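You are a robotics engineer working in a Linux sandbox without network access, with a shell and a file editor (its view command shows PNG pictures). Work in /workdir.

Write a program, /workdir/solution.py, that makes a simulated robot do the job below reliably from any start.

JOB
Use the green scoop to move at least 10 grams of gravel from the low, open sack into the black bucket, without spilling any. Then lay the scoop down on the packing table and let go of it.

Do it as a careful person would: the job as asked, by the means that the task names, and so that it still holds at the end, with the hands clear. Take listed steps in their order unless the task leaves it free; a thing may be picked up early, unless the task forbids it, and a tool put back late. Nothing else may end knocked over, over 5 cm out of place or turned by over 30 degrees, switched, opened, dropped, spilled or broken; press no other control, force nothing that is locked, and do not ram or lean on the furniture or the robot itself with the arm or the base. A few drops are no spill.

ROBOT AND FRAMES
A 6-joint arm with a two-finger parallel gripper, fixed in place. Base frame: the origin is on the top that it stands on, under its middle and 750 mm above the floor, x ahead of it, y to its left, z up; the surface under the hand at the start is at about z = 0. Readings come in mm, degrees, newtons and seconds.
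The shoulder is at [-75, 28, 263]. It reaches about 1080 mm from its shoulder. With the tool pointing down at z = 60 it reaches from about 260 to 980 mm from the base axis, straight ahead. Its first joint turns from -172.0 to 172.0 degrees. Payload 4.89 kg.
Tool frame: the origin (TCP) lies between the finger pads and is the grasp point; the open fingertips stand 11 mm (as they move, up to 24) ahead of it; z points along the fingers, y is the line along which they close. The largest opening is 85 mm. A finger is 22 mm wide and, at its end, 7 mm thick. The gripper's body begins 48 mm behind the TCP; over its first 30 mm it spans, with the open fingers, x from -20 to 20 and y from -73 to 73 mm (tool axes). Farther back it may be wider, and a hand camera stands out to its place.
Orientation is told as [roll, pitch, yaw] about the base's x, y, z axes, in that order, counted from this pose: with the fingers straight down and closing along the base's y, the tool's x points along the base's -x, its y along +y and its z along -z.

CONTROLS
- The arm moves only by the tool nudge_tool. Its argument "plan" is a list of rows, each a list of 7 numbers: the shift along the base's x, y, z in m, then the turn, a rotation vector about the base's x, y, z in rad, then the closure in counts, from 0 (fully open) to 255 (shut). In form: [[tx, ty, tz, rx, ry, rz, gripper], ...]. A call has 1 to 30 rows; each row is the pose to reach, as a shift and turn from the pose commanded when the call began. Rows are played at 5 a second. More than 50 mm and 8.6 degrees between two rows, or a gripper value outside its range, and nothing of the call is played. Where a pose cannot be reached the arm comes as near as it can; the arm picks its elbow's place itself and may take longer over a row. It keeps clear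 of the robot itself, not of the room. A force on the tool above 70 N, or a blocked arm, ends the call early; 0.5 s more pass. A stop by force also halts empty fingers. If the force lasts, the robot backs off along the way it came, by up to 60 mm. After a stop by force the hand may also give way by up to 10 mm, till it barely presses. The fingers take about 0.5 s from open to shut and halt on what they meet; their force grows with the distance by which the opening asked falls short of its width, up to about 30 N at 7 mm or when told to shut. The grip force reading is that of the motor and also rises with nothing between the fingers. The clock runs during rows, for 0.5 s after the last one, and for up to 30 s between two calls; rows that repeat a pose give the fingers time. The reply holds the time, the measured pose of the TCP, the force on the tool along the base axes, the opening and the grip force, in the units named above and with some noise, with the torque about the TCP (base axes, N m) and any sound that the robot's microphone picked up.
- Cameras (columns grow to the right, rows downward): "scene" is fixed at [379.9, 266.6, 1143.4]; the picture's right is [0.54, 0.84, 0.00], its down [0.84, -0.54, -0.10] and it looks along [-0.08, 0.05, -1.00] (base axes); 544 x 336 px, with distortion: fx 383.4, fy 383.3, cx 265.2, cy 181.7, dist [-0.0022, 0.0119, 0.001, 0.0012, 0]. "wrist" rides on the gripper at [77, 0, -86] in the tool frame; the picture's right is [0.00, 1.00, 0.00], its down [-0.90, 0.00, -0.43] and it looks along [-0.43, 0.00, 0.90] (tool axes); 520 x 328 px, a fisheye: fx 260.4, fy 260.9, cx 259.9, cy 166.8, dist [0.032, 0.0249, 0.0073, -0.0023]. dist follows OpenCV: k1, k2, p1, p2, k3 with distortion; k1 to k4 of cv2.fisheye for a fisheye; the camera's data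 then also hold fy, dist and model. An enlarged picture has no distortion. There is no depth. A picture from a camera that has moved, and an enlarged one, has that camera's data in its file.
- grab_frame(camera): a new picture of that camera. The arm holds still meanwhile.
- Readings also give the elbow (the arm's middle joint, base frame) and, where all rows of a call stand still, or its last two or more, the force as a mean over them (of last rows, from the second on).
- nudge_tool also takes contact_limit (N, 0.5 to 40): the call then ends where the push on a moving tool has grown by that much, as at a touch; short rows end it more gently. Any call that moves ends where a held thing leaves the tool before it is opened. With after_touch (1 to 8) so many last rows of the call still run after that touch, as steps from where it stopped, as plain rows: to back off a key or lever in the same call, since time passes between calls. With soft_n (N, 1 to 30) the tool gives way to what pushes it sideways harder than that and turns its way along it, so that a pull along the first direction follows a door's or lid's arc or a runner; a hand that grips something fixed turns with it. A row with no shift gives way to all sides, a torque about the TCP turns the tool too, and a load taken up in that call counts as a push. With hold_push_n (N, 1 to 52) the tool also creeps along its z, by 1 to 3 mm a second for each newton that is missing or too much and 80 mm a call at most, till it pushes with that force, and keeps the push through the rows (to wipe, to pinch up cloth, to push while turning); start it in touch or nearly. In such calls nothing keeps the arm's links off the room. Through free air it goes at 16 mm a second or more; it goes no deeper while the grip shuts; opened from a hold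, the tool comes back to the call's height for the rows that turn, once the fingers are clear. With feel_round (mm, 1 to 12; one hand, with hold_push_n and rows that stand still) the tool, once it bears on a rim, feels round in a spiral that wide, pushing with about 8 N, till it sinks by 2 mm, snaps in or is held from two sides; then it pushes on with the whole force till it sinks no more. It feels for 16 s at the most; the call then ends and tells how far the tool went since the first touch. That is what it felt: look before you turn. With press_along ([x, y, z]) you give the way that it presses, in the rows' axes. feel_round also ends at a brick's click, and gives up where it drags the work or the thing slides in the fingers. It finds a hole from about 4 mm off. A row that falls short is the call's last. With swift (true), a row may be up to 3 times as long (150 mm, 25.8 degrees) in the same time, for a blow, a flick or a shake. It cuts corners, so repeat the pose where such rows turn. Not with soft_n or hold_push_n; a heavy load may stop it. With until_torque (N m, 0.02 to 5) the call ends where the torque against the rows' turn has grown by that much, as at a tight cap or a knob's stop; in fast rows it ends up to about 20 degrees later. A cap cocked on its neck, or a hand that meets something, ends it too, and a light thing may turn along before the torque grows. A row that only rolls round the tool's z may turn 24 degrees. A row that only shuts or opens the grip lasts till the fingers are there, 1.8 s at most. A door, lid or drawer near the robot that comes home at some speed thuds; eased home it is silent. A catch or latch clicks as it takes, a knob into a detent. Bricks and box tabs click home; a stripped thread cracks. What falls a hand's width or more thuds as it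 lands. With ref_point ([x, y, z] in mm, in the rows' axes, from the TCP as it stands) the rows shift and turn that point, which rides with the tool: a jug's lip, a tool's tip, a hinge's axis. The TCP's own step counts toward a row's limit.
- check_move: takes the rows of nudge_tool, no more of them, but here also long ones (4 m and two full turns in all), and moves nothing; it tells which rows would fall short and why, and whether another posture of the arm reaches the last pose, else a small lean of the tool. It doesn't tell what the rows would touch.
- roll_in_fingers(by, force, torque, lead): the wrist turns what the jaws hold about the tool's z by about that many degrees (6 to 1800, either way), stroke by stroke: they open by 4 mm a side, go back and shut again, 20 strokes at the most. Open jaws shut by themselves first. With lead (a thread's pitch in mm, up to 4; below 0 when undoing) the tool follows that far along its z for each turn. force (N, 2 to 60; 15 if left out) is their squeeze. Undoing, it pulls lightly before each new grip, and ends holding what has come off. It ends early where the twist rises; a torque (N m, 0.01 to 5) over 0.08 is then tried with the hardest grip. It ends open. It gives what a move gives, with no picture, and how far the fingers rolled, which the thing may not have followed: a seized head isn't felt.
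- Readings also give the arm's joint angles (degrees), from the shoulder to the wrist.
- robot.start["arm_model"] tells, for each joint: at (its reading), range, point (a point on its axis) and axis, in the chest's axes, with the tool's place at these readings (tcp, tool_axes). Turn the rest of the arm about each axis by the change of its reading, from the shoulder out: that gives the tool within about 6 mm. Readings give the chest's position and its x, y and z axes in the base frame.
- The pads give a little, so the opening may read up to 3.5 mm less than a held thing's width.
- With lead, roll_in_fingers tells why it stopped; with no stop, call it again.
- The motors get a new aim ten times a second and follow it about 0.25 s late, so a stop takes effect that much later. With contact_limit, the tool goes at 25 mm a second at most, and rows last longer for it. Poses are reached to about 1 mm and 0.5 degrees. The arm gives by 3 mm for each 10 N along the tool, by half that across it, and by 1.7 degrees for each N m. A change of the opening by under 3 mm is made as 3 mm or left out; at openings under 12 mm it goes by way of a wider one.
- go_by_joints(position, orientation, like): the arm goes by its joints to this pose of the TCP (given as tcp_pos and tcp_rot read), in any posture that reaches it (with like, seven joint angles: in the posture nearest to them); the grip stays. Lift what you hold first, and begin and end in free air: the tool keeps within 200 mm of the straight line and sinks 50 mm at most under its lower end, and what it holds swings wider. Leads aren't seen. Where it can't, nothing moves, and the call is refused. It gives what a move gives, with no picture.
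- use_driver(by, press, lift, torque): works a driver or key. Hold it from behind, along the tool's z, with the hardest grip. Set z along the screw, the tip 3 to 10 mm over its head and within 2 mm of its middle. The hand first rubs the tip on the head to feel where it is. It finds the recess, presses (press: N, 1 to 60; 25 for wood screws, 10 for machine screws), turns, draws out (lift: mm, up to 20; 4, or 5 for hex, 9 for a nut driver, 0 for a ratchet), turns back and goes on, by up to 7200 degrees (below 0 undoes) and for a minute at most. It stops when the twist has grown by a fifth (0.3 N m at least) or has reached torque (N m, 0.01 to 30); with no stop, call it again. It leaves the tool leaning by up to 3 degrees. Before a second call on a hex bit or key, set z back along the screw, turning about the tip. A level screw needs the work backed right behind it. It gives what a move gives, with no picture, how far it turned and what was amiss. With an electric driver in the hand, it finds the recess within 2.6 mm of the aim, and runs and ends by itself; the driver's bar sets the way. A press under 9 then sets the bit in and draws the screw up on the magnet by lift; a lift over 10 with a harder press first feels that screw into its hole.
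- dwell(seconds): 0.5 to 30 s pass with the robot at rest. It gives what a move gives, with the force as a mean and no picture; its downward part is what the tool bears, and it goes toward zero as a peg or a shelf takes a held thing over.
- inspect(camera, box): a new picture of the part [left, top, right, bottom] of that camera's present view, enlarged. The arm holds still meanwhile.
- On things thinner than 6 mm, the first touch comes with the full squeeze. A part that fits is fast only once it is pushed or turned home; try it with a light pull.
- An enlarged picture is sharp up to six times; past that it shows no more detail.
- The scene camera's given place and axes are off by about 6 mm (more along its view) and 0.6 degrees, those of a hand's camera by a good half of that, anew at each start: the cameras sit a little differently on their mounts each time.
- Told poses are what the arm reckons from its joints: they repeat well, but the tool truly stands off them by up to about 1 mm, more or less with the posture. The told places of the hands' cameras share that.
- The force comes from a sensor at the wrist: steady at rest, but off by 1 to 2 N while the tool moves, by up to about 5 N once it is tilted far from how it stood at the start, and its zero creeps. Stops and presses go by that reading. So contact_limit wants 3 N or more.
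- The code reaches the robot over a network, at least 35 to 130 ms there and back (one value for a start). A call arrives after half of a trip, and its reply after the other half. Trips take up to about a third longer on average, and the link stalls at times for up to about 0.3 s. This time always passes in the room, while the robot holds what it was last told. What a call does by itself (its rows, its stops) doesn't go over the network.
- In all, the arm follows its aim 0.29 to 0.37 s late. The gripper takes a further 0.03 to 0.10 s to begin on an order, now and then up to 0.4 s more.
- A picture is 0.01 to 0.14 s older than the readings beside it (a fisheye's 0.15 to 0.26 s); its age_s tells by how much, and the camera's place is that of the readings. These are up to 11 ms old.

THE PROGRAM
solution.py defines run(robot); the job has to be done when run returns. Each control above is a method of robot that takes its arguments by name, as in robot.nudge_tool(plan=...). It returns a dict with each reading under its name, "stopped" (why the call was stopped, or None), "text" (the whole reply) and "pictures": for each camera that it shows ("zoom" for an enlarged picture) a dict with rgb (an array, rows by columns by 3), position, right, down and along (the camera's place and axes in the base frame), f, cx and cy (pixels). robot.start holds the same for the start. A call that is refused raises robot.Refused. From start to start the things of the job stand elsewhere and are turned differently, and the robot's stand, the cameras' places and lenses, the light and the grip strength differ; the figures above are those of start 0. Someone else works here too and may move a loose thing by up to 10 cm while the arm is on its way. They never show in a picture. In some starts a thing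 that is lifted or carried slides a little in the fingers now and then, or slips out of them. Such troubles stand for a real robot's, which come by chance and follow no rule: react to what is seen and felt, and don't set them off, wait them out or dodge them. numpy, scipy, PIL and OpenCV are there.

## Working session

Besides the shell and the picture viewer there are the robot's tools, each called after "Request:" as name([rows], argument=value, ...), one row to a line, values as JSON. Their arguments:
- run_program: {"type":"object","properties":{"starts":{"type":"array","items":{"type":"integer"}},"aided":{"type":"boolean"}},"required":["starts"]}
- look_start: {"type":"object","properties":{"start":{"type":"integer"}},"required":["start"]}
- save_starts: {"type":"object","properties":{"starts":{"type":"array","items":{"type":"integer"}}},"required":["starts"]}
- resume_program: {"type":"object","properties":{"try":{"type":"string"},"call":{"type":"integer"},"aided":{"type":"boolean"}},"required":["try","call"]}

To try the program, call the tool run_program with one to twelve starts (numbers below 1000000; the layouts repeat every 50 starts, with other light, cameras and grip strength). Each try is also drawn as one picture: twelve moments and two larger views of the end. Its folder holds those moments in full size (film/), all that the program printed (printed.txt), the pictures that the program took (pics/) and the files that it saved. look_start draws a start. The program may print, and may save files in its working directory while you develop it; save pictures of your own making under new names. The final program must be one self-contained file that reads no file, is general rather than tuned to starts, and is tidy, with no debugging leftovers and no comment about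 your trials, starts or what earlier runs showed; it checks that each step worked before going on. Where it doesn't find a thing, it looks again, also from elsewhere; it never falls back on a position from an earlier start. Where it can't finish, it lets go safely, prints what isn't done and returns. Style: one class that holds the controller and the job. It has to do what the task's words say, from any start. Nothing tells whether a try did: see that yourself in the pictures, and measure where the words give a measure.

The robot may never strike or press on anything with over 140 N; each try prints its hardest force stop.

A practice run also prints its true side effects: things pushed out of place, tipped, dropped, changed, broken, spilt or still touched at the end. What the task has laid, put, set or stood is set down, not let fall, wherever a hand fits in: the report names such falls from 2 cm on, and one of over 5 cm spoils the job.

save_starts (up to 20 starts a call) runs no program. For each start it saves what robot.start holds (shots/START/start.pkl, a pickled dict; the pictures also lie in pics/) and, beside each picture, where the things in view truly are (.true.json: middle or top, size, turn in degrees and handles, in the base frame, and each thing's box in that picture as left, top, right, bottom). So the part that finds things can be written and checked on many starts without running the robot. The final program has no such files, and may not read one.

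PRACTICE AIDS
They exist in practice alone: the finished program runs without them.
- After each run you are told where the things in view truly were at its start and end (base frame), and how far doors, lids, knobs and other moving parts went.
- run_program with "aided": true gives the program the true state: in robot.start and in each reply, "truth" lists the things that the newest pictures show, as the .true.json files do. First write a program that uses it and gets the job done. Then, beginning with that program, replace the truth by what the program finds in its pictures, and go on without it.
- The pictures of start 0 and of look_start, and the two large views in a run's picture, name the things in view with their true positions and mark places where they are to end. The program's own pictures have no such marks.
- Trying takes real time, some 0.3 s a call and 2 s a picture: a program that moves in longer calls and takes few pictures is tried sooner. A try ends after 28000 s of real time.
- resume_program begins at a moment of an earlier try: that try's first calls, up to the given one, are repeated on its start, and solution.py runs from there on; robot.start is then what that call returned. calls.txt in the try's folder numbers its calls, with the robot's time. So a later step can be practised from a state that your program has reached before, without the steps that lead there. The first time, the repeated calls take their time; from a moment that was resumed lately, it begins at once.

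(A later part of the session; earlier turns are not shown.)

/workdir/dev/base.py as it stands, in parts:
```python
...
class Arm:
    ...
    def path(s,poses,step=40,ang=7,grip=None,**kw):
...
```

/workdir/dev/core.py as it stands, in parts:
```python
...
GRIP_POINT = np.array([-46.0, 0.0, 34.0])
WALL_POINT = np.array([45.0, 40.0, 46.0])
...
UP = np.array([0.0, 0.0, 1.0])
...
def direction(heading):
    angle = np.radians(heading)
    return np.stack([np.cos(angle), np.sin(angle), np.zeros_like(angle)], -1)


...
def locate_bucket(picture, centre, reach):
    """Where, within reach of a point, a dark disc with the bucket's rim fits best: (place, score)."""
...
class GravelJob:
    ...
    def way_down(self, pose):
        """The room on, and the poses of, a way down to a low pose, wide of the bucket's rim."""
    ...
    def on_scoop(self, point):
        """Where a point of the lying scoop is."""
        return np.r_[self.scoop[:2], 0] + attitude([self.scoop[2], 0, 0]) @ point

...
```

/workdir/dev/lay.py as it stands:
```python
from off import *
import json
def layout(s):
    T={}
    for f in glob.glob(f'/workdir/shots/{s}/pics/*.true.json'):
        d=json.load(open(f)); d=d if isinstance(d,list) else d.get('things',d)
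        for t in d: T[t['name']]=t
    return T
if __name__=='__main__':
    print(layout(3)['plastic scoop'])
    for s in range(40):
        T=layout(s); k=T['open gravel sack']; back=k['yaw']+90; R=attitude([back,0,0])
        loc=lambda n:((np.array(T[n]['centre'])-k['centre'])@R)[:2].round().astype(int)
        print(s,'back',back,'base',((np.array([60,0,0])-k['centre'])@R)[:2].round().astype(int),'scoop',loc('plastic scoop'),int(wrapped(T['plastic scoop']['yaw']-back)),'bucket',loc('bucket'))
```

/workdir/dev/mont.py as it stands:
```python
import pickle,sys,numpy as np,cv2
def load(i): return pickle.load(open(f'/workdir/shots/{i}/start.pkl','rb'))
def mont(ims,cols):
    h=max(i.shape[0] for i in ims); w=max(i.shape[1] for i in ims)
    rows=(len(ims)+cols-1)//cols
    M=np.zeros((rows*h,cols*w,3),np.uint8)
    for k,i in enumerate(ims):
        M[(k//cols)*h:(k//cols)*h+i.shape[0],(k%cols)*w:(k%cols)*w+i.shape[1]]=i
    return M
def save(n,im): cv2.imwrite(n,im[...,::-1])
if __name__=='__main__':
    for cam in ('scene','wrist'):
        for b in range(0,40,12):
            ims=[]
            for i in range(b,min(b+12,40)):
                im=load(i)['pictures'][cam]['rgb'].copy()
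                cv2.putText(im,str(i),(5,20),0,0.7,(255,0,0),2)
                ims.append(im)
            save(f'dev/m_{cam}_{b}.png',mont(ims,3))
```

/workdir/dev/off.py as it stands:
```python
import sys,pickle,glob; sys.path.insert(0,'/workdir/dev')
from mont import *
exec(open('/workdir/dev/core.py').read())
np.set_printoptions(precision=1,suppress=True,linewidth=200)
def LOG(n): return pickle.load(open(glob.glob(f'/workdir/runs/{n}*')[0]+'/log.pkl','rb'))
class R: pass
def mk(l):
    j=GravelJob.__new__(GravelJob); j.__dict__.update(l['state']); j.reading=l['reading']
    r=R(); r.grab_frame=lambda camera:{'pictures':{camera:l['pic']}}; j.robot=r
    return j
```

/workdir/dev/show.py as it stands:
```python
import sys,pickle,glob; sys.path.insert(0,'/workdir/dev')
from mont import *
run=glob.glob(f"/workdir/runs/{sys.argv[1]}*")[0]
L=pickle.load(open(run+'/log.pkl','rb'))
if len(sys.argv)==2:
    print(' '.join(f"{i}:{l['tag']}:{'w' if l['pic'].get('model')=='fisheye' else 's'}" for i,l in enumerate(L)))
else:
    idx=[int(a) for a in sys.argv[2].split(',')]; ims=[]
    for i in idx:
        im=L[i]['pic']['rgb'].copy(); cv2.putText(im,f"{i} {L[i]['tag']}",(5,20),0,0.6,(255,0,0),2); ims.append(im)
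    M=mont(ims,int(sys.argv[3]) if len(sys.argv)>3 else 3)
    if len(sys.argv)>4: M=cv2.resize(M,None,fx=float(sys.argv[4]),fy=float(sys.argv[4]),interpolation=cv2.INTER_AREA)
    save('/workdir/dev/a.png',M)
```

```bash
cd /workdir; sed -n '/DONE take_scoop/,/DONE fill_scoop/p' runs/034_start1031/trace.txt | cut -c1-175; grep 'track\|DONE' runs/034_start1031/trace.txt | tail -14 | cut -c1-165; grep 'scoop [0-9]' runs/034_start1029/trace.txt | cut -c1-100; python3 dev/show.py 034_start1031 27,29,30,31,50,53 3 0.8
```

```text
DONE take_scoop 53.2 () None load 0.0 delivered 0.0 lean 25.0 scoop [232.7 523.1 239.3] 
  play fill_scoop 59.4 [394.2, 523.7, 330.3] [0.2, 25.0, -108.7] [-1.2, 0.3, 0.4] [-0.12, -0.11, -0.03] 34.8 26.0 clr 118
track 21 fill_scoop [-46.   0.  34.] 25.0 q 0.88 lip [450.2 686.  298. ] pitch 0.0 c [409.3 566.8 317.5] ([409.0, 570.0, 317.0], 72.0, 1)
bucket 21 False 0.0 [302.9 360.2 208. ]
gravel 21 True
  play fill_scoop 62.9 [535.0, 364.2, 318.8] [0.2, 24.9, -108.7] [-1.1, 0.1, 0.3] [-0.08, -0.09, -0.02] 34.8 25.7 clr 43
  play dig 66.3 [523.9, 332.1, 319.2] [0.2, -15.0, -108.9] [0.4, 0.8, -0.2] [-0.12, 0.05, -0.02] 34.8 26.2 clr 40
track 22 dig [-46.   0.  34.] 25.0 q 0.34 lip [560.3 437.1 184. ] pitch 40.0 c [533.1 357.7 279.9] ([533.0, 358.0, 275.0], 71.0, 43)
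  play dig 68.4 [524.0, 331.9, 269.4] [0.3, -14.9, -109.0] [0.5, 0.5, -0.3] [-0.12, 0.05, -0.02] 34.8 25.6 clr 40
  play dig 73.2 [545.6, 393.7, 217.5] [0.4, -15.1, -109.0] [-2.8, -7.8, 11.2] [-0.08, 0.04, -0.01] 34.8 26.1 clr 17
  play dig 77.1 [549.1, 405.4, 213.0] [-0.2, 14.4, -109.1] [-5.2, -10.9, 3.0] [-1.03, 0.37, 0.04] 36.5 25.8 clr 24
track 23 dig [-45.3   0.   37.6] 57.2 q 0.91 lip [585.7 511.3  75.3] pitch 40.2 c [558.6 432.2 171.5] ([556.0, 429.0, 170.0], 71.0, 45)
  play dig 79.8 [560.1, 436.1, 210.6] [-0.2, 21.1, -108.9] [-6.3, -12.9, 7.2] [-0.9, 0.19, 0.0] 36.5 26.4 clr 15
track 24 dig [-43.7   0.   43. ] 64.6 q 0.86 lip [593.7 534.6  65.3] pitch 41.4 c [567.2 457.4 163.3] ([565.0, 454.0, 165.0], 72.0, 46)
  play dig 82.6 [558.0, 432.2, 236.7] [-0.2, 37.2, -109.1] [-2.9, -2.3, -3.2] [-0.68, 0.08, -0.08] 36.5 25.7 clr 22
track 25 dig [-43.3   0.   49.9] 72.6 q 0.8 lip [595.6 540.3 103.9] pitch 34.0 c [565.3 451.8 190.4] ([564.0, 452.0, 188.0], 71.0, 38)
  play dig 85.8 [551.4, 412.3, 274.9] [0.4, 54.5, -108.7] [-2.2, 1.5, -0.9] [-0.37, -0.06, -0.23] 36.0 25.9 clr 34
track 26 dig [-46.5   0.   52.5] 74.7 q 0.75 lip [598.7 549.2 168.2] pitch 20.1 c [562.5 443.6 229.8] ([562.0, 445.0, 231.0], 71.0, 22)
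DONE dig 85.8 (np.float64(71.08574062586146), 44) None load 0.0 delivered 0.0 lean 74.7 scoop [232.7 523.1 239.3] 
  play fill_scoop 88.4 [537.0, 369.7, 354.4] [0.0, 68.9, -108.9] [-1.8, 1.8, -1.8] [-0.28, 0.01, -0.21] 36.0 25.5 clr 50
track 27 fill_scoop [-46.5   0.   52.5] 74.7 q 0.78 lip [591.1 527.  287. ] pitch 5.7 c [551.1 410.2 318.8] ([551.0, 412.0, 320.0], 71.0, 8)
DONE fill_scoop 88.4 () True load 42.8 delivered 0.0 lean 74.7 scoop [232.7 523.1 239.3] 
track 48  [-47.6   0.   53.6] 80.9 q 0.74 lip [298.9 405.  290. ] pitch -0.0 c [310.1 279.5 309.5] ([309.0, 284.0, 311.0], 95.0, 1)
track 49 hover_over_bucket [-47.6   0.   53.6] 80.9 q 0.73 lip [298.9 405.  290. ] pitch 0.0 c [310.1 279.5 309.5] ([309.0, 284.0, 311.0], 95.0, 1)
track 50 hover_over_bucket [-49.3   0.   54.6] 83.6 q 0.74 lip [299.2 402.1 227.2] pitch 14.7 c [309.5 285.6 278. ] ([308.0, 291.0, 278.0], 95.0, 15)
DONE hover_over_bucket 125.6 () (np.float64(95.08574062586145), 0) load 28.5 delivered 0.0 lean 83.6 scoop [232.7 523.1 239.3] 
track 51 pour [-49.3   0.   54.6] 83.6 q 0.76 lip [302.9 360.2 180. ] pitch 60.0 c [307.  314.3 298.9] ([306.0, 318.0, 294.0], 95.0, 60)
track 52 pour [-56.5   0.   55.5] 83.2 q 0.85 lip [300.1 391.7 222.3] pitch 31.6 c [308.7 295.  304.9] ([308.0, 299.0, 305.0], 95.0, 31)
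DONE pour 142.2 () 95.08574062586145 load 0.0 delivered 0.0 lean 83.2 scoop [232.7 523.1 239.3] 
DONE check_bucket 146.2 (np.float64(95.08574062586145),) None load 0.0 delivered 118.5 lean 83.2 scoop [232.7 523.1 239.3] 
track 54 lay_down [-61.1   0.   56.6] 84.1 q 0.87 lip [132.6 331.1 225.6] pitch 59.1 c [204.3 289.2 322.3] ([205.0, 292.0, 324.0], 138.0, 65)
track 55 lay_down [-61.1   0.   56.6] 84.1 q 0.84 lip [315.6 548.  244.6] pitch 27.1 c [212.3 546.1 319.2] ([213.0, 545.0, 322.0], 1.0, 26)
track 56 lay_down [-61.1   0.   56.6] 84.1 q 0.83 lip [315.6 548.   67. ] pitch 27.1 c [212.3 546.1 141.7] ([213.0, 546.0, 145.0], 1.0, 27)
track 57 lay_down [-52.8   0.   59.9] 69.8 q 0.9 lip [300.8 547.7  -1.9] pitch 12.8 c [182.3 545.5  45.1] ([187.0, 545.0, 47.0], 1.0, 12)
track 58 lay_down [-49.    0.   61.4] 57.6 q 0.99 lip [305.3 547.8  -1.4] pitch 0.6 c [179.5 545.4  19.5] ([183.0, 546.0, 21.0], 1.0, 1)
DONE lay_down 179.2 () None load 0.0 delivered 118.5 lean 0.0 scoop [185.1 547.9   1.5] 
scoop 5 [ 73.8 461.2  89.9] ([83.0, 482.0, 21.0], 90.0, 0)
  play take_scoop 14.7 [75.3, 522.4, 330.3] [0.1, 20.0, 88.3] [0.1, 1.7, -0.8] [-0.28, -0.03, -0.02]
scoop 7 [ 84.7 479.1  89.8] ([83.0, 482.0, 21.0], 90.0, 0)
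  play take_scoop 19.8 [85.2, 497.1, 318.5] [0.0, 23.0, -14.2] [0.0, 0.4, -0.2] [-0.08, 0.01, -0.03]
  play take_scoop 23.9 [84.2, 432.7, 163.6] [0.1, 25.0, -89.9] [-0.6, -1.2, 0.6] [0.14, -0.06, -0.02
scoop 8 [ 81.6 485.9  89.8] ([83.0, 482.0, 21.0], 90.0, 0)
  play take_scoop 26.1 [81.0, 439.7, 94.0] [0.1, 25.0, -89.9] [-0.6, -0.9, 0.3] [0.1, -0.07, -0.01] 
scoop 9 [ 82.1 485.8  89.8] ([83.0, 482.0, 21.0], 90.0, 0)
  play take_scoop 28.6 [81.8, 440.1, 58.8] [0.1, 25.0, -89.9] [-0.5, -1.5, 0.4] [0.17, -0.05, -0.01]
scoop 10 [ 82.2 485.8  89.8] ([83.0, 482.0, 21.0], 90.0, 0)
  play take_scoop 30.8 [81.7, 439.7, 34.1] [0.1, 25.0, -89.9] [-0.6, -1.3, 0.1] [0.17, -0.06, -0.01]
  play take_scoop 32.7 [81.6, 439.7, 34.2] [0.1, 25.0, -89.9] [-0.8, -0.8, 0.4] [0.14, -0.08, -0.02]
  play take_scoop 35.0 [81.5, 439.8, 94.3] [0.1, 25.0, -89.9] [-0.5, -1.1, -1.1] [0.17, -0.04, -0.02
  play take_scoop 38.3 [92.2, 501.1, 363.1] [0.1, 25.0, -89.9] [-0.2, -0.6, -1.1] [0.12, -0.01, 0.0]
DONE take_scoop 38.3 () None load 0.0 delivered 0.0 lean 25.0 scoop [ 82.2 485.8  89.8] 
  play fill_scoop 41.5 [391.7, 481.0, 329.9] [0.0, 24.9, -112.6] [0.2, -1.0, -0.1] [0.1, 0.07, 0.07]
  play fill_scoop 45.1 [519.7, 312.9, 323.5] [0.0, 22.5, -112.7] [0.3, -1.2, -0.8] [0.16, 0.05, 0.09
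  play fill_scoop 71.8 [518.4, 311.4, 317.1] [-0.2, 50.2, -112.6] [-0.5, -1.6, -1.7] [0.13, -0.02, 0
DONE fill_scoop 71.8 () True load 24.9 delivered 0.0 lean 50.2 scoop [ 82.2 485.8  89.8] 
scoop 30 [ 79.1 474.4   2. ] ([77.0, 479.0, 21.0], 2.0, 0)
```

View /workdir/dev/a.png

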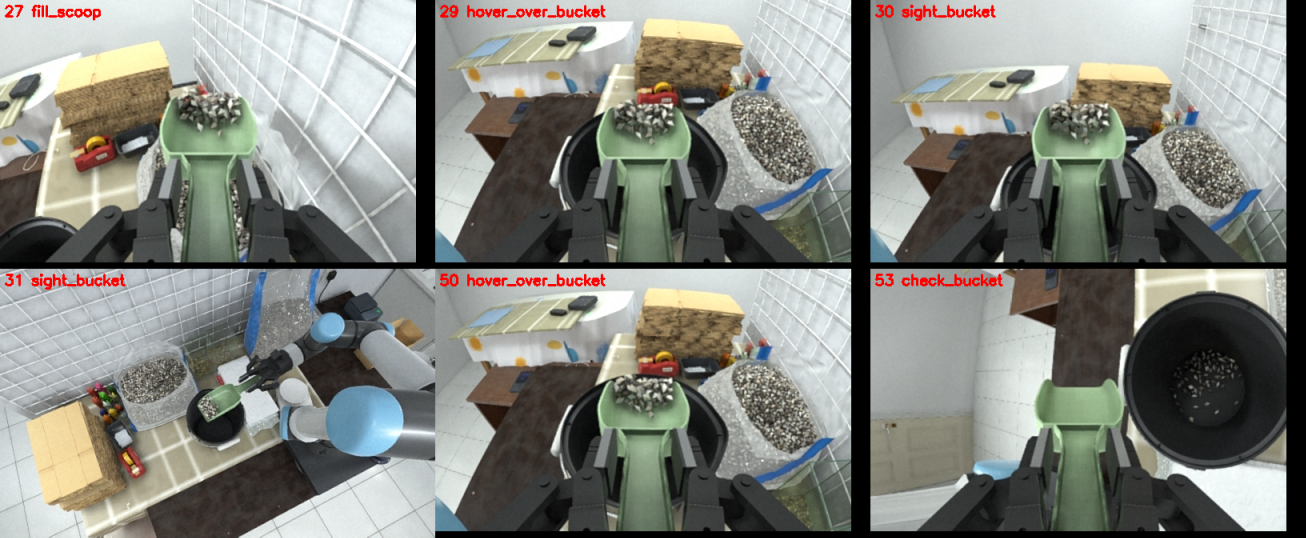

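```bash
cd /workdir; cat > dev/t48.py <<'EOF'
exec(open('/workdir/dev/off.py').read())
import os
L=LOG('034_start1031')
for i in (28,29,30,31,35,36,37,38,43,50):
    l=L[i]; p,s=locate_bucket(l['pic'],l['state']['bucket'],150); print(i,l['tag'],round(float(s),2),(p-l['state']['bucket'])[:2])
# scores when the bucket is not where it is expected
rng=np.random.default_rng(0); T=[];F=[]
for run in sorted(glob.glob('/workdir/runs/0[23]*_*'))[::2]:
    if not os.path.exists(run+'/log.pkl'): continue
    L=pickle.load(open(run+'/log.pkl','rb')); H=[l for l in L if l['tag']=='hover_over_bucket'][:2]
    for l in H[1:]:
        b=l['state']['bucket']; p,s=locate_bucket(l['pic'],b,150); T.append((round(float(s),2),round(np.linalg.norm(p-b)),os.path.basename(run)))
print(sorted(T)[:8],max(t[1] for t in T))
L=LOG('034_start1029'); j=mk(L[8]); j.scoop=np.array([82.2,485.8,89.8])
for lean,rise in [(l,r) for l in (35,25,18,10,0) for r in (0,6)]:
    print(lean,rise,[round(j.way_down(np.r_[j.on_scoop(GRIP_POINT+rise*UP),j.scoop[2]+k,-lean,0])[0]) for k in (0,-4,4,-8,8)])
print('pinch',[(side,turn,pitch,round(j.way_down(np.r_[j.on_scoop(WALL_POINT*[1,side,1]),j.scoop[2]+turn,pitch,0])[0])) for side in (1,-1) for turn in (0,180) for pitch in (0,20,-20,35,-35)])
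EOF
python3 dev/t48.py; for r in runs/02[2-9]_* runs/03[0-9]_*; do [ -f $r/trace.txt ] && grep 'play take_scoop' $r/trace.txt | awk -v r=$r '$NF<4 && $(NF-1)=="clr"{if(m==""||$NF<m)m=$NF}END{if(m!="")print r,m}'; done
```

```text
28 hover_over_bucket 0.17 [-147.   18.]
29 hover_over_bucket 0.14 [-144.   24.]
30 sight_bucket 0.16 [-147.    6.]
31 sight_bucket 0.34 [ 0. -3.]
35 hover_over_bucket 0.16 [-147.    6.]
36 hover_over_bucket 0.14 [-147.   24.]
37 sight_bucket 0.16 [-147.    6.]
38 sight_bucket 0.34 [ 0. -3.]
43 hover_over_bucket 0.15 [-147.   24.]
50 hover_over_bucket 0.17 [0. 3.]
[(0.22, 25, '032_start1004'), (0.25, 0, '024_start1006'), (0.25, 0, '028_start1006'), (0.25, 7, '021_start26'), (0.27, 9, '024_start1014'), (0.27, 11, '024_start1011'), (0.28, 3, '028_start1013'), (0.28, 7, '020_start19')] 68
35 0 [8, 9, 5, 8, -3]
35 6 [8, 10, 5, 9, 0]
25 0 [-9, -10, -8, -11, -8]
25 6 [-8, -9, -7, -10, -8]
18 0 [-29, -28, -30, -27, -32]
18 6 [-28, -27, -29, -27, -30]
10 0 [-25, -25, -24, -26, -23]
10 6 [-19, -19, -18, -19, -17]
0 0 [-4, -4, -4, -4, -4]
0 6 [2, 2, 2, 2, 2]
pinch [(1, 0, 0, 14), (1, 0, 20, 68), (1, 0, -20, -40), (1, 0, 35, 109), (1, 0, -35, -47), (1, 180, 0, 14), (1, 180, 20, -40), (1, 180, -20, 68), (1, 180, 35, -47), (1, 180, -35, 109), (-1, 0, 0, 10), (-1, 0, 20, 49), (-1, 0, -20, -39), (-1, 0, 35, 86), (-1, 0, -35, -47), (-1, 180, 0, 10), (-1, 180, 20, -39), (-1, 180, -20, 49), (-1, 180, 35, -47), (-1, 180, -35, 86)]
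runs/026_start18 -1000
runs/028_start1017 3
runs/029_start1004 2
runs/031_start1018 -1000
runs/034_start1029 -9
runs/034_start1035 3
```

```bash
cd /workdir; grep 'play take_scoop' runs/031_start1018/trace.txt | grep -- -1000; cat > dev/t49.py <<'EOF'
exec(open('/workdir/dev/off.py').read())
import os
L=LOG('034_start1031')
for i in (29,36,43,50):
    l=L[i]; b=l['state']['bucket']; print(i,round(float(locate_bucket(l['pic'],b,150)[1]),3),round(float(locate_bucket(l['pic'],b,30)[1]),3),(locate_bucket(l['pic'],b,30)[0]-b)[:2])
rng=np.random.default_rng(0); T=[];F=[]
for run in sorted(glob.glob('/workdir/runs/0[23]*_*')):
    if not os.path.exists(run+'/log.pkl') or '027_' in run: continue
    L=pickle.load(open(run+'/log.pkl','rb')); H=[l for l in L if l['tag']=='hover_over_bucket'][:2]
    for l in H[1:]:
        b=l['state']['bucket']; best=locate_bucket(l['pic'],b,150)[1]; near=locate_bucket(l['pic'],b,30)[1]
        T.append((round(float(near),2),round(float(near/best),2),os.path.basename(run)))
        for k in range(4):
            d=rng.uniform(50,100); c=b+d*direction(np.float64(rng.uniform(0,360))); n2=locate_bucket(l['pic'],c,30)[1]
            F.append((round(float(n2/locate_bucket(l['pic'],c,150)[1]),2),round(float(n2),2),round(d),os.path.basename(run)))
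print(len(T),sorted(T)[:6],sorted(T,key=lambda t:t[1])[:4]); print(len(F),sorted(F)[-8:])
EOF
python3 dev/t49.py; sed -n 1,40p dev/t17.py | cut -c1-200
```

```text
  play take_scoop 41.6 [48.4, 407.8, 59.2] [0.0, 25.0, -102.1] [0.4, 0.1, -0.1] [0.0, 0.09, 0.03] 62.0 0.1 clr -1000
  play take_scoop 43.9 [48.3, 407.4, 34.3] [0.0, 25.0, -102.1] [-0.4, 0.2, 0.2] [-0.01, -0.02, -0.01] 62.0 0.0 clr -1000
  play take_scoop 45.8 [48.3, 407.4, 34.4] [0.0, 25.0, -102.1] [-0.4, 0.1, 0.4] [-0.01, -0.02, 0.0] 35.6 43.5 clr -1000
29 0.138 0.125 [0. 0.]
36 0.137 0.129 [0. 3.]
43 0.149 0.136 [0. 3.]
50 0.171 0.171 [0. 3.]
73 [(0.12, 0.91, '034_start1031'), (0.19, 1.0, '024_start1007'), (0.22, 1.0, '032_start1004'), (0.24, 1.0, '023_start76'), (0.24, 1.0, '028_start1037'), (0.25, 1.0, '021_start26')] [(0.12, 0.91, '034_start1031'), (0.36, 1.0, '020_start15'), (0.28, 1.0, '020_start16'), (0.28, 1.0, '020_start19')]
292 [(0.5, 0.18, 99, '023_start54'), (0.5, 0.18, 99, '023_start54'), (0.53, 0.19, 52, '029_start1015'), (0.54, 0.19, 79, '031_start1004'), (0.55, 0.14, 71, '021_start26'), (0.56, 0.14, 76, '021_start26'), (0.61, 0.21, 52, '021_start29'), (0.92, 0.19, 53, '032_start1004')]
from lay import *
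import time
class Fake:
    Refused=KeyError
    def __init__(s,st): s.start=st
    def check_move(s,plan): return {'text':'ok'}
def job(s):
    st=pickle.load(open(f'/workdir/shots/{s}/start.pkl','rb')); j=GravelJob(Fake(st)); T=layout(s); k=T['open gravel sack']; back=k['yaw']+90
    j.sack={'centre':np.r_[np.array(k['centre'])[:2]+15*direction(back)[:2],120],'back':back,'half':np.array([100,150.])}
    j.bucket=np.r_[T['bucket']['centre'][:2],208]; j.scoop=np.r_[T['plastic scoop']['centre'][:2],T['plastic scoop']['yaw']]
    return j
if __name__=='__main__':
  for s in range(40):
    j=job(s); t=time.time()
    try:
        way=j.plan_grip(); room=j.way_down(way[-1])[0]; o=f'grip lean {-way[-1,4]:.0f} skew {wrapped(way[-1,3]-j.scoop[2]):.0f} room {room:.0f} push {np.linalg.norm(way[:3,:2]-way[-1,:2],axis=1).round
        j.grip_point=GRIP_POINT; j.lean=-way[-1,4]; p=way[-1].copy(); p[4]=0; r,w=j.way_down(p); o+=f' lift room {r:.0f} top {w[0,:3].round()}'
    except RuntimeError as e: o=str(e)
    t1=time.time()-t; t=time.time()
    j.grip_point=GRIP_POINT; j.lean=50.
    place,way=j.plan_rest(); o+=f' | rest {j.in_sack_frame(np.r_[place[:2],0])[:2].round()} hand {way[-1,4]-j.lean:.0f}'
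    print(s,o,f'{t1:.1f} {time.time()-t:.1f}')
```

```bash
cd /workdir && wc -l dev/core.py && cat dev/core.py | sed -n 1,420p
```

```text
1224 dev/core.py
"""Scoop gravel from the open sack into the black bucket, then lay the scoop down.

Lengths are in mm and angles in degrees. A pose is the row
[x, y, z, heading, pitch, roll]: the place of the TCP and the attitude of the scoop
(or of the empty hand, whose camera side faces the heading). Pitch is nose-down.
"""
from itertools import product, takewhile

import cv2
import numpy as np
from scipy.optimize import least_squares
from scipy.spatial.transform import Rotation

# The scoop's frame: origin on the table under its middle, x towards the lip, z up.
# Bowl sections: x, half width and height of the rim, half width and height of the floor.
BOWL = np.array([[-11, 28, 42, 20, 21], [-6, 33, 42, 25, 7], [5, 38, 42, 30, 1],
                 [25, 42, 41, 31, 0], [55, 42, 40, 31, 0], [80, 42, 37, 31, 0],
                 [100, 41, 30, 31, 0], [114, 40, 22, 30, 0], [127, 36, 7, 30, 3]], float)
NECK = [(-10, 20), (-28, 13)]
HANDLE = [(-20, 13), (-111, 16), (-119, 14), (-125, 8), (-127, 0)]
HANDLE_HEIGHTS = (35, 42)
GRIP_POINT = np.array([-46.0, 0.0, 34.0])
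WALL_POINT = np.array([45.0, 40.0, 46.0])
LIP = np.array([126.0, 0.0, 2.0])
HANDLE_OPENINGS = (24.0, 42.0)

# Under load the scoop turns in the fingers until, at this lean, its handle rests on the palm.
SEATED_LEAN = 57.0
GRIP_LEANS = (25, 18, 10, 0)
# Over the sack, a hand that leans back farther than this would line up the wrist's joints.
MOST_HAND_LEAN = 69.0
# An upright hand may grip this much higher to keep the forearm off the bucket.
GRIP_RISE = 6
# For [grip point, yaw, lean, roll]: how far a new grip may be off, and how far the jaws let it slide.
GRIP_TOLERANCE = np.array([16.0, 12.0, 22.0, 8.0, 9.0, 9.0])
GRIP_PLAY = np.array([80.0, 2.0, 45.0, 4.5, 80.0, 3.5])

BUCKET_HEIGHT, BUCKET_RADIUS = 210.0, 107.5
WORK_RADIUS, FARTHEST_SHIFT = 810, 150
GRAVEL_LEVEL_GUESS = 120.0
STONE_GRAMS, STONE_AREA = 1.5, 45.0
WANTED_GRAMS, AIMED_GRAMS = 10.0, 12.0

# The lip's way while pouring: distance past the bucket's middle, height, pitch.
# The last stones leave the bowl only well past the vertical.
POUR_PATH = [(45, 290, 0), (45, 236, 12), (25, 226, 32), (0, 180, 60),
             (-15, 165, 90), (-25, 172, 110), (-30, 185, 128)]

OPEN, HALF_OPEN, SHUT = 0, 70, 255
LOOK_HEIGHT = 380.0
CARRY_HEIGHT = 310.0
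CLEAR_HEIGHT = 245.0

# Speeds: mm and degrees per row.
FAST, STEADY, GENTLE, CREEP = (44, 7.5), (30, 6), (18, 4), (5, 2.5)

HAND_DOWN = np.diag([1.0, -1.0, -1.0])
UP = np.array([0.0, 0.0, 1.0])
# Spheres (tool frame x, y, z, radius) that cover the gripper, its camera and the last link.
HAND_SPHERES = np.array([[0, 37, 4, 14], [0, -37, 4, 14], [0, 42, -28, 19], [0, -42, -28, 19],
                         [0, 50, -62, 21], [0, -50, -62, 21], [0, 0, -80, 40], [0, 0, -120, 42],
                         [0, 0, -160, 42], [0, 0, -200, 44], [0, 0, -242, 50], [0, 0, -270, 45],
                         [77, 0, -88, 28], [48, 0, -100, 20]], float)
# The robot keeps off its own body: the least angle of joint 2 over that of joint 1, and the elbow's most.
LEAST_LIFT = ([15, 33, 40, 50, 72, 120], [-45, -22, -18, -15.5, -15, 4.5])
MOST_BEND = 158.0
# What bounds the fingers in the wrist camera's view while they hold the handle.
FINGER_CORNERS = np.array([[11, 0, 24], [11, -35, -14], [11, 35, -14]], float)


# ---------------------------------------------------------------------------- geometry

def attitude(angles):
    """Rotation matrices for [heading, pitch, roll]; the pitch may go past the vertical."""
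    return Rotation.from_euler("ZXY", np.asarray(angles, float)[..., [0, 2, 1]], degrees=True).as_matrix()


def direction(heading):
    angle = np.radians(heading)
    return np.stack([np.cos(angle), np.sin(angle), np.zeros_like(angle)], -1)


def bearing(vector):
    return np.degrees(np.arctan2(vector[..., 1], vector[..., 0]))


def wrapped(angle):
    return (angle + 180.0) % 360.0 - 180.0


def between(poses, count):
    """A path with more poses filled in."""
    return np.vstack([np.linspace(a, b, count) for a, b in zip(poses, poses[1:])])


def raised(pose, height):
    """The same pose at another height."""
    return np.r_[pose[:2], height, pose[3:]]


def tool_pose(reading):
    turn = Rotation.from_euler("xyz", reading["tcp_rot"], degrees=True).as_matrix()
    return np.array(reading["tcp_pos"], float), turn @ np.diag([-1.0, 1.0, -1.0])


def level_grid(centre, half, step, height):
    """A square grid of points in a level plane; rows run along x, columns along y."""
    span = np.arange(-half, half + step / 2, step)
    x, y = np.meshgrid(centre[0] + span, centre[1] + span, indexing="ij")
    return np.stack([x, y, np.full_like(x, height)], -1)


def scoop_parts():
    """The scoop as convex point sets: two walls, floor with back, neck and handle."""
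    side = np.array([[[x, rim_y, rim_z], [x, floor_y, floor_z],
                      [x, 0.75 * rim_y + 0.25 * floor_y, 0.3 * rim_z + 0.7 * floor_z]]
                     for x, rim_y, rim_z, floor_y, floor_z in BOWL])
    mirror = np.array([1.0, -1.0, 1.0])
    wall = side.reshape(-1, 3)
    halves = [np.vstack([side[:, 1], side[:4].reshape(-1, 3)])]
    halves += [np.array([[x, y, z] for x, y in outline for z in HANDLE_HEIGHTS], float)
               for outline in (NECK, HANDLE)]
    return [wall, wall * mirror] + [np.vstack([half, half * mirror]) for half in halves]


SCOOP_PARTS = scoop_parts()
SCOOP_POINTS = np.vstack(SCOOP_PARTS)


# ---------------------------------------------------------------------------- cameras

def camera_axes(picture):
    u, _, vt = np.linalg.svd(np.array([picture["right"], picture["down"], picture["along"]], float))
    return u @ vt


def lens(picture):
    focal = np.array([picture["f"], picture.get("fy", picture["f"])], float)
    middle = np.array([picture["cx"], picture["cy"]], float)
    return focal, middle, np.array(picture.get("dist", np.zeros(5)), float)


def fisheye_gain(angle, k):
    return np.polyval([k[3], k[2], k[1], k[0], 1.0], angle * angle)


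def project(picture, points):
    """Pixels of base-frame points; those far outside the view get a negative pixel."""
    focal, middle, k = lens(picture)
    x, y, z = np.moveaxis((points - picture["position"]) @ camera_axes(picture).T, -1, 0)
    off_axis = np.maximum(np.hypot(x, y), 1e-9)
    angle = np.arctan2(off_axis, z)
    if picture.get("model") == "fisheye":
        scale = angle * fisheye_gain(angle, k) / off_axis
        flat, limit = np.stack([x * scale, y * scale], -1), 1.4
    else:
        x, y = x / np.maximum(z, 1.0), y / np.maximum(z, 1.0)
        r2 = x * x + y * y
        gain = np.polyval([k[4], k[1], k[0], 1.0], r2)
        flat, limit = np.stack([x * gain + 2 * k[2] * x * y + k[3] * (r2 + 2 * x * x),
                                y * gain + 2 * k[3] * x * y + k[2] * (r2 + 2 * y * y)], -1), 1.1
    return np.where((angle < limit)[..., None], flat * focal + middle, -10.0)


def sight_lines(picture, pixels):
    """Unit directions, in the camera's own axes, of an array of pixels."""
    focal, middle, k = lens(picture)
    flat = (np.asarray(pixels, float) - middle) / focal
    if picture.get("model") == "fisheye":
        radius = np.maximum(np.linalg.norm(flat, axis=1), 1e-9)
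        angle = radius
        for _ in range(10):
            angle = radius / fisheye_gain(angle, k)
        return np.c_[flat * (np.sin(angle) / radius)[:, None], np.cos(angle)]
    lines = np.c_[cv2.undistortPoints(flat[:, None], np.eye(3), k)[:, 0], np.ones(len(flat))]
    return lines / np.linalg.norm(lines, axis=1, keepdims=True)


def rectify(picture, grid):
    """The picture as it lies on a grid of points, and which of the points are in view."""
    pixels = project(picture, grid).astype(np.float32)
    seen = ((pixels > 1) & (pixels < np.array(picture["rgb"].shape[1::-1]) - 2)).all(-1)
    if "hidden" in picture:
        seen &= cv2.remap(picture["hidden"], pixels, None, cv2.INTER_NEAREST) == 0
    flat = cv2.remap(picture["rgb"].astype(np.float32), pixels, None, cv2.INTER_LINEAR,
                     borderMode=cv2.BORDER_REPLICATE)
    return flat, seen


def blur(image, sigma):
    return cv2.GaussianBlur(image.astype(np.float32), (0, 0), sigma)


def white_level(picture):
    return np.percentile(picture["rgb"].mean(2), 90)


def peak(score):
    return np.unravel_index(np.argmax(score), score.shape)


# ---------------------------------------------------------------------------- finding things

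def green_tint(rgb):
    """Greenness, by a measure that a warm or cool colour cast leaves alone."""
    return np.log(rgb + 8) @ [-1, 2, -1]


def green_mask(picture):
    rgb = blur(picture["rgb"], 0.7)
    tint = green_tint(rgb)
    mask = (tint > 0.22) & (tint < 0.75) & (rgb @ [-1, 2, -1] > 13) & (rgb[..., 1] > 0.9 * rgb[..., 2])
    return cv2.morphologyEx(mask.astype(np.uint8), cv2.MORPH_CLOSE, np.ones((3, 3), np.uint8))


def green_blobs(picture, least_width=1):
    brush = cv2.getStructuringElement(cv2.MORPH_ELLIPSE, (least_width, least_width))
    mask = cv2.morphologyEx(green_mask(picture), cv2.MORPH_OPEN, brush)
    contours, _ = cv2.findContours(mask, cv2.RETR_EXTERNAL, cv2.CHAIN_APPROX_NONE)
    return sorted((c for c in contours if cv2.contourArea(c) > 120), key=cv2.contourArea, reverse=True)


def filled(picture, contour):
    return cv2.drawContours(np.zeros(picture["rgb"].shape[:2], np.uint8), [contour], 0, 1, -1)


def notches(blob):
    """The deep gaps that have the blob to their left and right, as stones in the bowl leave them."""
    spanned = np.maximum.accumulate(blob, 1) & np.maximum.accumulate(blob[:, ::-1], 1)[:, ::-1]
    shallow = np.argmax(blob.any(1)) + 14
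    spanned[:shallow] = blob[:shallow]
    return cv2.dilate(spanned - blob, np.ones((3, 3), np.uint8))


def edge_lines(picture, contour, ignored=None):
    """Sight lines along a blob's edge, leaving out where the picture's border cuts it."""
    edge = contour[:, 0].astype(float)
    inside = ((edge > 1) & (edge < np.array(picture["rgb"].shape[1::-1]) - 2)).all(1)
    if ignored is not None:
        inside &= ignored[contour[:, 0, 1], contour[:, 0, 0]] == 0
    tangent = np.roll(edge, -3, 0) - np.roll(edge, 3, 0)
    tangent /= np.linalg.norm(tangent, axis=1, keepdims=True) + 1e-9
    edge = (edge + 0.5 * np.c_[-tangent[:, 1], tangent[:, 0]])[inside]
    return sight_lines(picture, edge[::max(1, len(edge) // 220)])


def outline_gaps(lines, turn, shift):
    """Signed angles (rad) from sight lines to the outline of a scoop posed in camera axes."""
    flat = lines[:, :2] / lines[:, 2:]
    gaps = []
    for part in SCOOP_PARTS:
        points = part @ turn.T + shift
        points = points[:, :2] / np.maximum(points[:, 2:], 5.0)
        hull = points[cv2.convexHull(points.astype(np.float32), returnPoints=False)[:, 0]]
        sides = np.roll(hull, -1, 0) - hull
        normals = np.c_[sides[:, 1], -sides[:, 0]] / (np.linalg.norm(sides, axis=1, keepdims=True) + 1e-12)
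        gaps.append((flat @ normals.T - (hull * normals).sum(1)).max(1))
    return np.min(gaps, 0) * lines[:, 2] ** 1.5


def fit_outline(residuals, guess, bounds=(-np.inf, np.inf)):
    """A robust fit that narrows from coarse to fine; residuals are in pixels."""
    for scale in (12.0, 3.0, 1.0):
        guess = least_squares(residuals, guess, bounds=bounds, loss="cauchy", f_scale=scale, max_nfev=20).x
    return guess


def scoop_silhouette(picture, turn, origin):
    mask = np.zeros(picture["rgb"].shape[:2], np.uint8)
    for part in SCOOP_PARTS:
        pixels = project(picture, part @ turn.T + origin)
        cv2.fillConvexPoly(mask, cv2.convexHull(np.round(pixels).astype(np.int32)), 1)
    return mask


def find_lying_scoop(picture, centre, reach):
    """The best match of a scoop that lies flat within reach of a point: ([x, y, heading], overlap)."""
    axes, eye = camera_axes(picture), picture["position"]
    best = (None, 0.0)
    for contour in green_blobs(picture)[:4]:
        rays = sight_lines(picture, contour[:, 0]) @ axes
        if rays[:, 2].max() > -0.2:
            continue
        foot = (eye + rays * ((25.0 - eye[2]) / rays[:, 2:]))[:, :2].astype(np.float32)
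        moments = cv2.moments(foot)
        if not 4000 < moments["m00"] < 30000:
            continue
        middle = np.array([moments["m10"], moments["m01"]]) / moments["m00"]
        long_way = np.degrees(0.5 * np.arctan2(2 * moments["mu11"], moments["mu20"] - moments["mu02"]))
        blob = filled(picture, contour)
        if np.percentile(picture["rgb"][blob > 0, 1], 60) < 0.55 * white_level(picture):
            continue
        lines = edge_lines(picture, contour)

        def residuals(place):
            origin = np.array([place[0], place[1], 0.0])
            return picture["f"] * outline_gaps(lines, axes @ attitude([place[2], 0, 0]), axes @ (origin - eye))

        for heading in (long_way, long_way + 180):
            place = fit_outline(residuals, np.r_[middle - 25 * direction(heading)[:2], heading])
            model = scoop_silhouette(picture, attitude([place[2], 0, 0]), np.r_[place[:2], 0])
            overlap = (model & blob).sum() / (model | blob).sum()
            if overlap > best[1] and np.linalg.norm(place[:2] - centre[:2]) < reach:
                best = (place, overlap)
    return best


def locate_bucket(picture, centre, reach):
    """Where, within reach of a point, a dark disc with the bucket's rim fits best: (place, score)."""
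    step, margin = 3, 123
    grid = level_grid(centre, reach + margin, step, BUCKET_HEIGHT - 2)
    image, seen = rectify(picture, grid)
    grey = image.mean(2)
    seen = cv2.erode(seen.astype(np.uint8), np.ones((3, 3), np.uint8))
    slope_x, slope_y = np.gradient(np.log(blur(grey, 2 / step) + 6), step)
    weight = seen / (np.hypot(slope_x, slope_y) + 0.02)
    x, y, _ = np.moveaxis(level_grid((0, 0), margin, step, 0.0), -1, 0)
    radius = np.hypot(x, y) + 1e-3
    ring = np.exp(-((radius - BUCKET_RADIUS) / 5) ** 2)
    ring /= ring.sum()
    disc = (radius < BUCKET_RADIUS - 7) / (radius < BUCKET_RADIUS - 7).sum()

    def spread(values, kernel):
        return cv2.filter2D(values.astype(np.float32), -1, kernel, borderType=cv2.BORDER_CONSTANT)

    least_rim, least_disc = (0.4, 0.1) if "hidden" in picture else (1.0, 0.3)
    rim = spread(slope_x * weight, ring * x / radius) + spread(slope_y * weight, ring * y / radius)
    dark = spread(np.clip((0.30 - grey / white_level(picture)) / 0.12, 0, 1) * seen, disc)
    score = rim / np.maximum(spread(seen, ring), least_rim) * dark / np.maximum(spread(seen, disc), least_disc)
    best = peak(score * (np.linalg.norm(grid[..., :2] - centre[:2], axis=2) <= reach))
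    return grid[best], score[best]


def graininess(picture, grid, step):
    """Strong, greyish, stone-sized texture without a direction; about 0.12 on bare gravel."""
    image, seen = rectify(picture, grid)
    grey = image.mean(2)
    detail = blur(grey, 1.5 / step) - blur(grey, 6 / step)
    slope_x, slope_y = np.gradient(detail)
    xx, yy, xy = (blur(v, 12 / step) for v in (slope_x ** 2, slope_y ** 2, slope_x * slope_y))
    roundness = 1 - np.hypot(xx - yy, 2 * xy) / (xx + yy + 1e-6)
    contrast = blur(np.minimum(np.abs(detail) / (blur(grey, 15 / step) + 25), 0.2), 8 / step)
    colour = blur(np.ptp(image, axis=2), 8 / step) / (blur(grey, 8 / step) + 25)
    return seen * contrast * np.clip(roundness / 0.6, 0, 1) * np.clip((0.4 - colour) / 0.15, 0, 1)


def gravel_candidates(picture):
    """Places that may be the sack's mouth, as (score, point)."""
    grid = level_grid((100, 0), 900, 3, GRAVEL_LEVEL_GUESS)
    score = cv2.blur(graininess(picture, grid, 3), (57, 57))
    image, seen = rectify(picture, grid)
    found = []
    while score.max() > 0.065:
        best = peak(score)
        distance = np.linalg.norm(grid - grid[best], axis=2)
        grey = image[(distance < 65) & seen].mean(1)
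        skew = np.mean((grey - grey.mean()) ** 3) / grey.std() ** 3
        # Crumpled foil is as busy as gravel, but mostly dark with a few bright glints.
        found.append((score[best] * (0.5 if skew > 0.95 else 1.0), grid[best]))
        score[distance < 220] = 0
    return found


def surface_height(pictures, centre):
    """Height of the textured surface at a point, from two views: (height, agreement)."""
    def agreement(height):
        patch = level_grid(centre, 50, 1.25, height)
        a, b = (rectify(picture, patch)[0].mean(2) for picture in pictures)
        a, b = a - blur(a, 6), b - blur(b, 6)
        return (a * b).sum() / (np.sqrt((a * a).sum() * (b * b).sum()) + 1e-6)

    heights = np.arange(20.0, 220.0, 1.5)
    scores = [agreement(height) for height in heights]
    return heights[np.argmax(scores)], max(scores)


def measure_mouth(pictures, guess, base):
    """The sack's mouth from two close views, or None if it is not there."""
    level, agreement = surface_height(pictures, guess)
    if agreement < 0.25 or not 50 < level < 200:
        return None
    step = 2.0
    grid = level_grid(guess, 300, step, level + 6)
    grain = np.max([graininess(picture, grid, step) for picture in pictures], 0)
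    mask = (grain > 0.55 * np.percentile(grain[125:176, 125:176], 75)).astype(np.uint8)
    mask = cv2.morphologyEx(mask, cv2.MORPH_OPEN, cv2.getStructuringElement(cv2.MORPH_ELLIPSE, (35, 35)))
    contours, _ = cv2.findContours(mask, cv2.RETR_EXTERNAL, cv2.CHAIN_APPROX_NONE)
    if not contours:
        return None
    edge = max(contours, key=cv2.contourArea)[:, 0]
    moments = cv2.moments(grid[edge[:, 1], edge[:, 0], :2].astype(np.float32))
    spread, ways = np.linalg.eigh(np.array([[moments["mu20"], moments["mu11"]],
                                            [moments["mu11"], moments["mu02"]]]) / moments["m00"])
    half_depth, half_length = 2 * np.sqrt(spread)
    if half_depth < 70 or half_length < 110:
        return None
    centre = np.array([moments["m10"], moments["m01"]]) / moments["m00"]
    back = ways[:, 0] * np.sign(ways[:, 0] @ (centre - base[:2]))
    return {"centre": np.r_[centre, surface_height(pictures, centre)[0]], "back": bearing(back),
            "half": np.array([half_depth, half_length])}


def grams_in_bowl(picture, turn, origin):
    """The gravel seen on the floor of a scoop in this pose; a heap counts for less than it is."""
    step = 0.5
    floor = level_grid((62, 0), 45, step, 7.0)[:, 30:-30]
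    image, seen = rectify({key: picture[key] for key in picture if key != "hidden"}, floor @ turn.T + origin)
    tint = green_tint(blur(image, 1))
    stony = (tint < min(0.19, 0.55 * np.percentile(tint, 90))) & seen
    stony = cv2.morphologyEx(stony.astype(np.uint8), cv2.MORPH_OPEN, np.ones((5, 5), np.uint8), borderValue=0)
    return STONE_GRAMS * stony.sum() * step ** 2 / STONE_AREA


def grams_in_bucket(picture, bucket):
    """The gravel seen on the bucket's dark bottom, counted stone by stone."""
    grid = level_grid(bucket, 95, 0.5, 8.0)
    image, seen = rectify(picture, grid)
    grey = np.log(blur(image.mean(2), 2) + 6)
    ground = cv2.morphologyEx(grey, cv2.MORPH_OPEN, cv2.getStructuringElement(cv2.MORPH_ELLIPSE, (31, 31)))
    glint = blur(grey - ground, 3)
```

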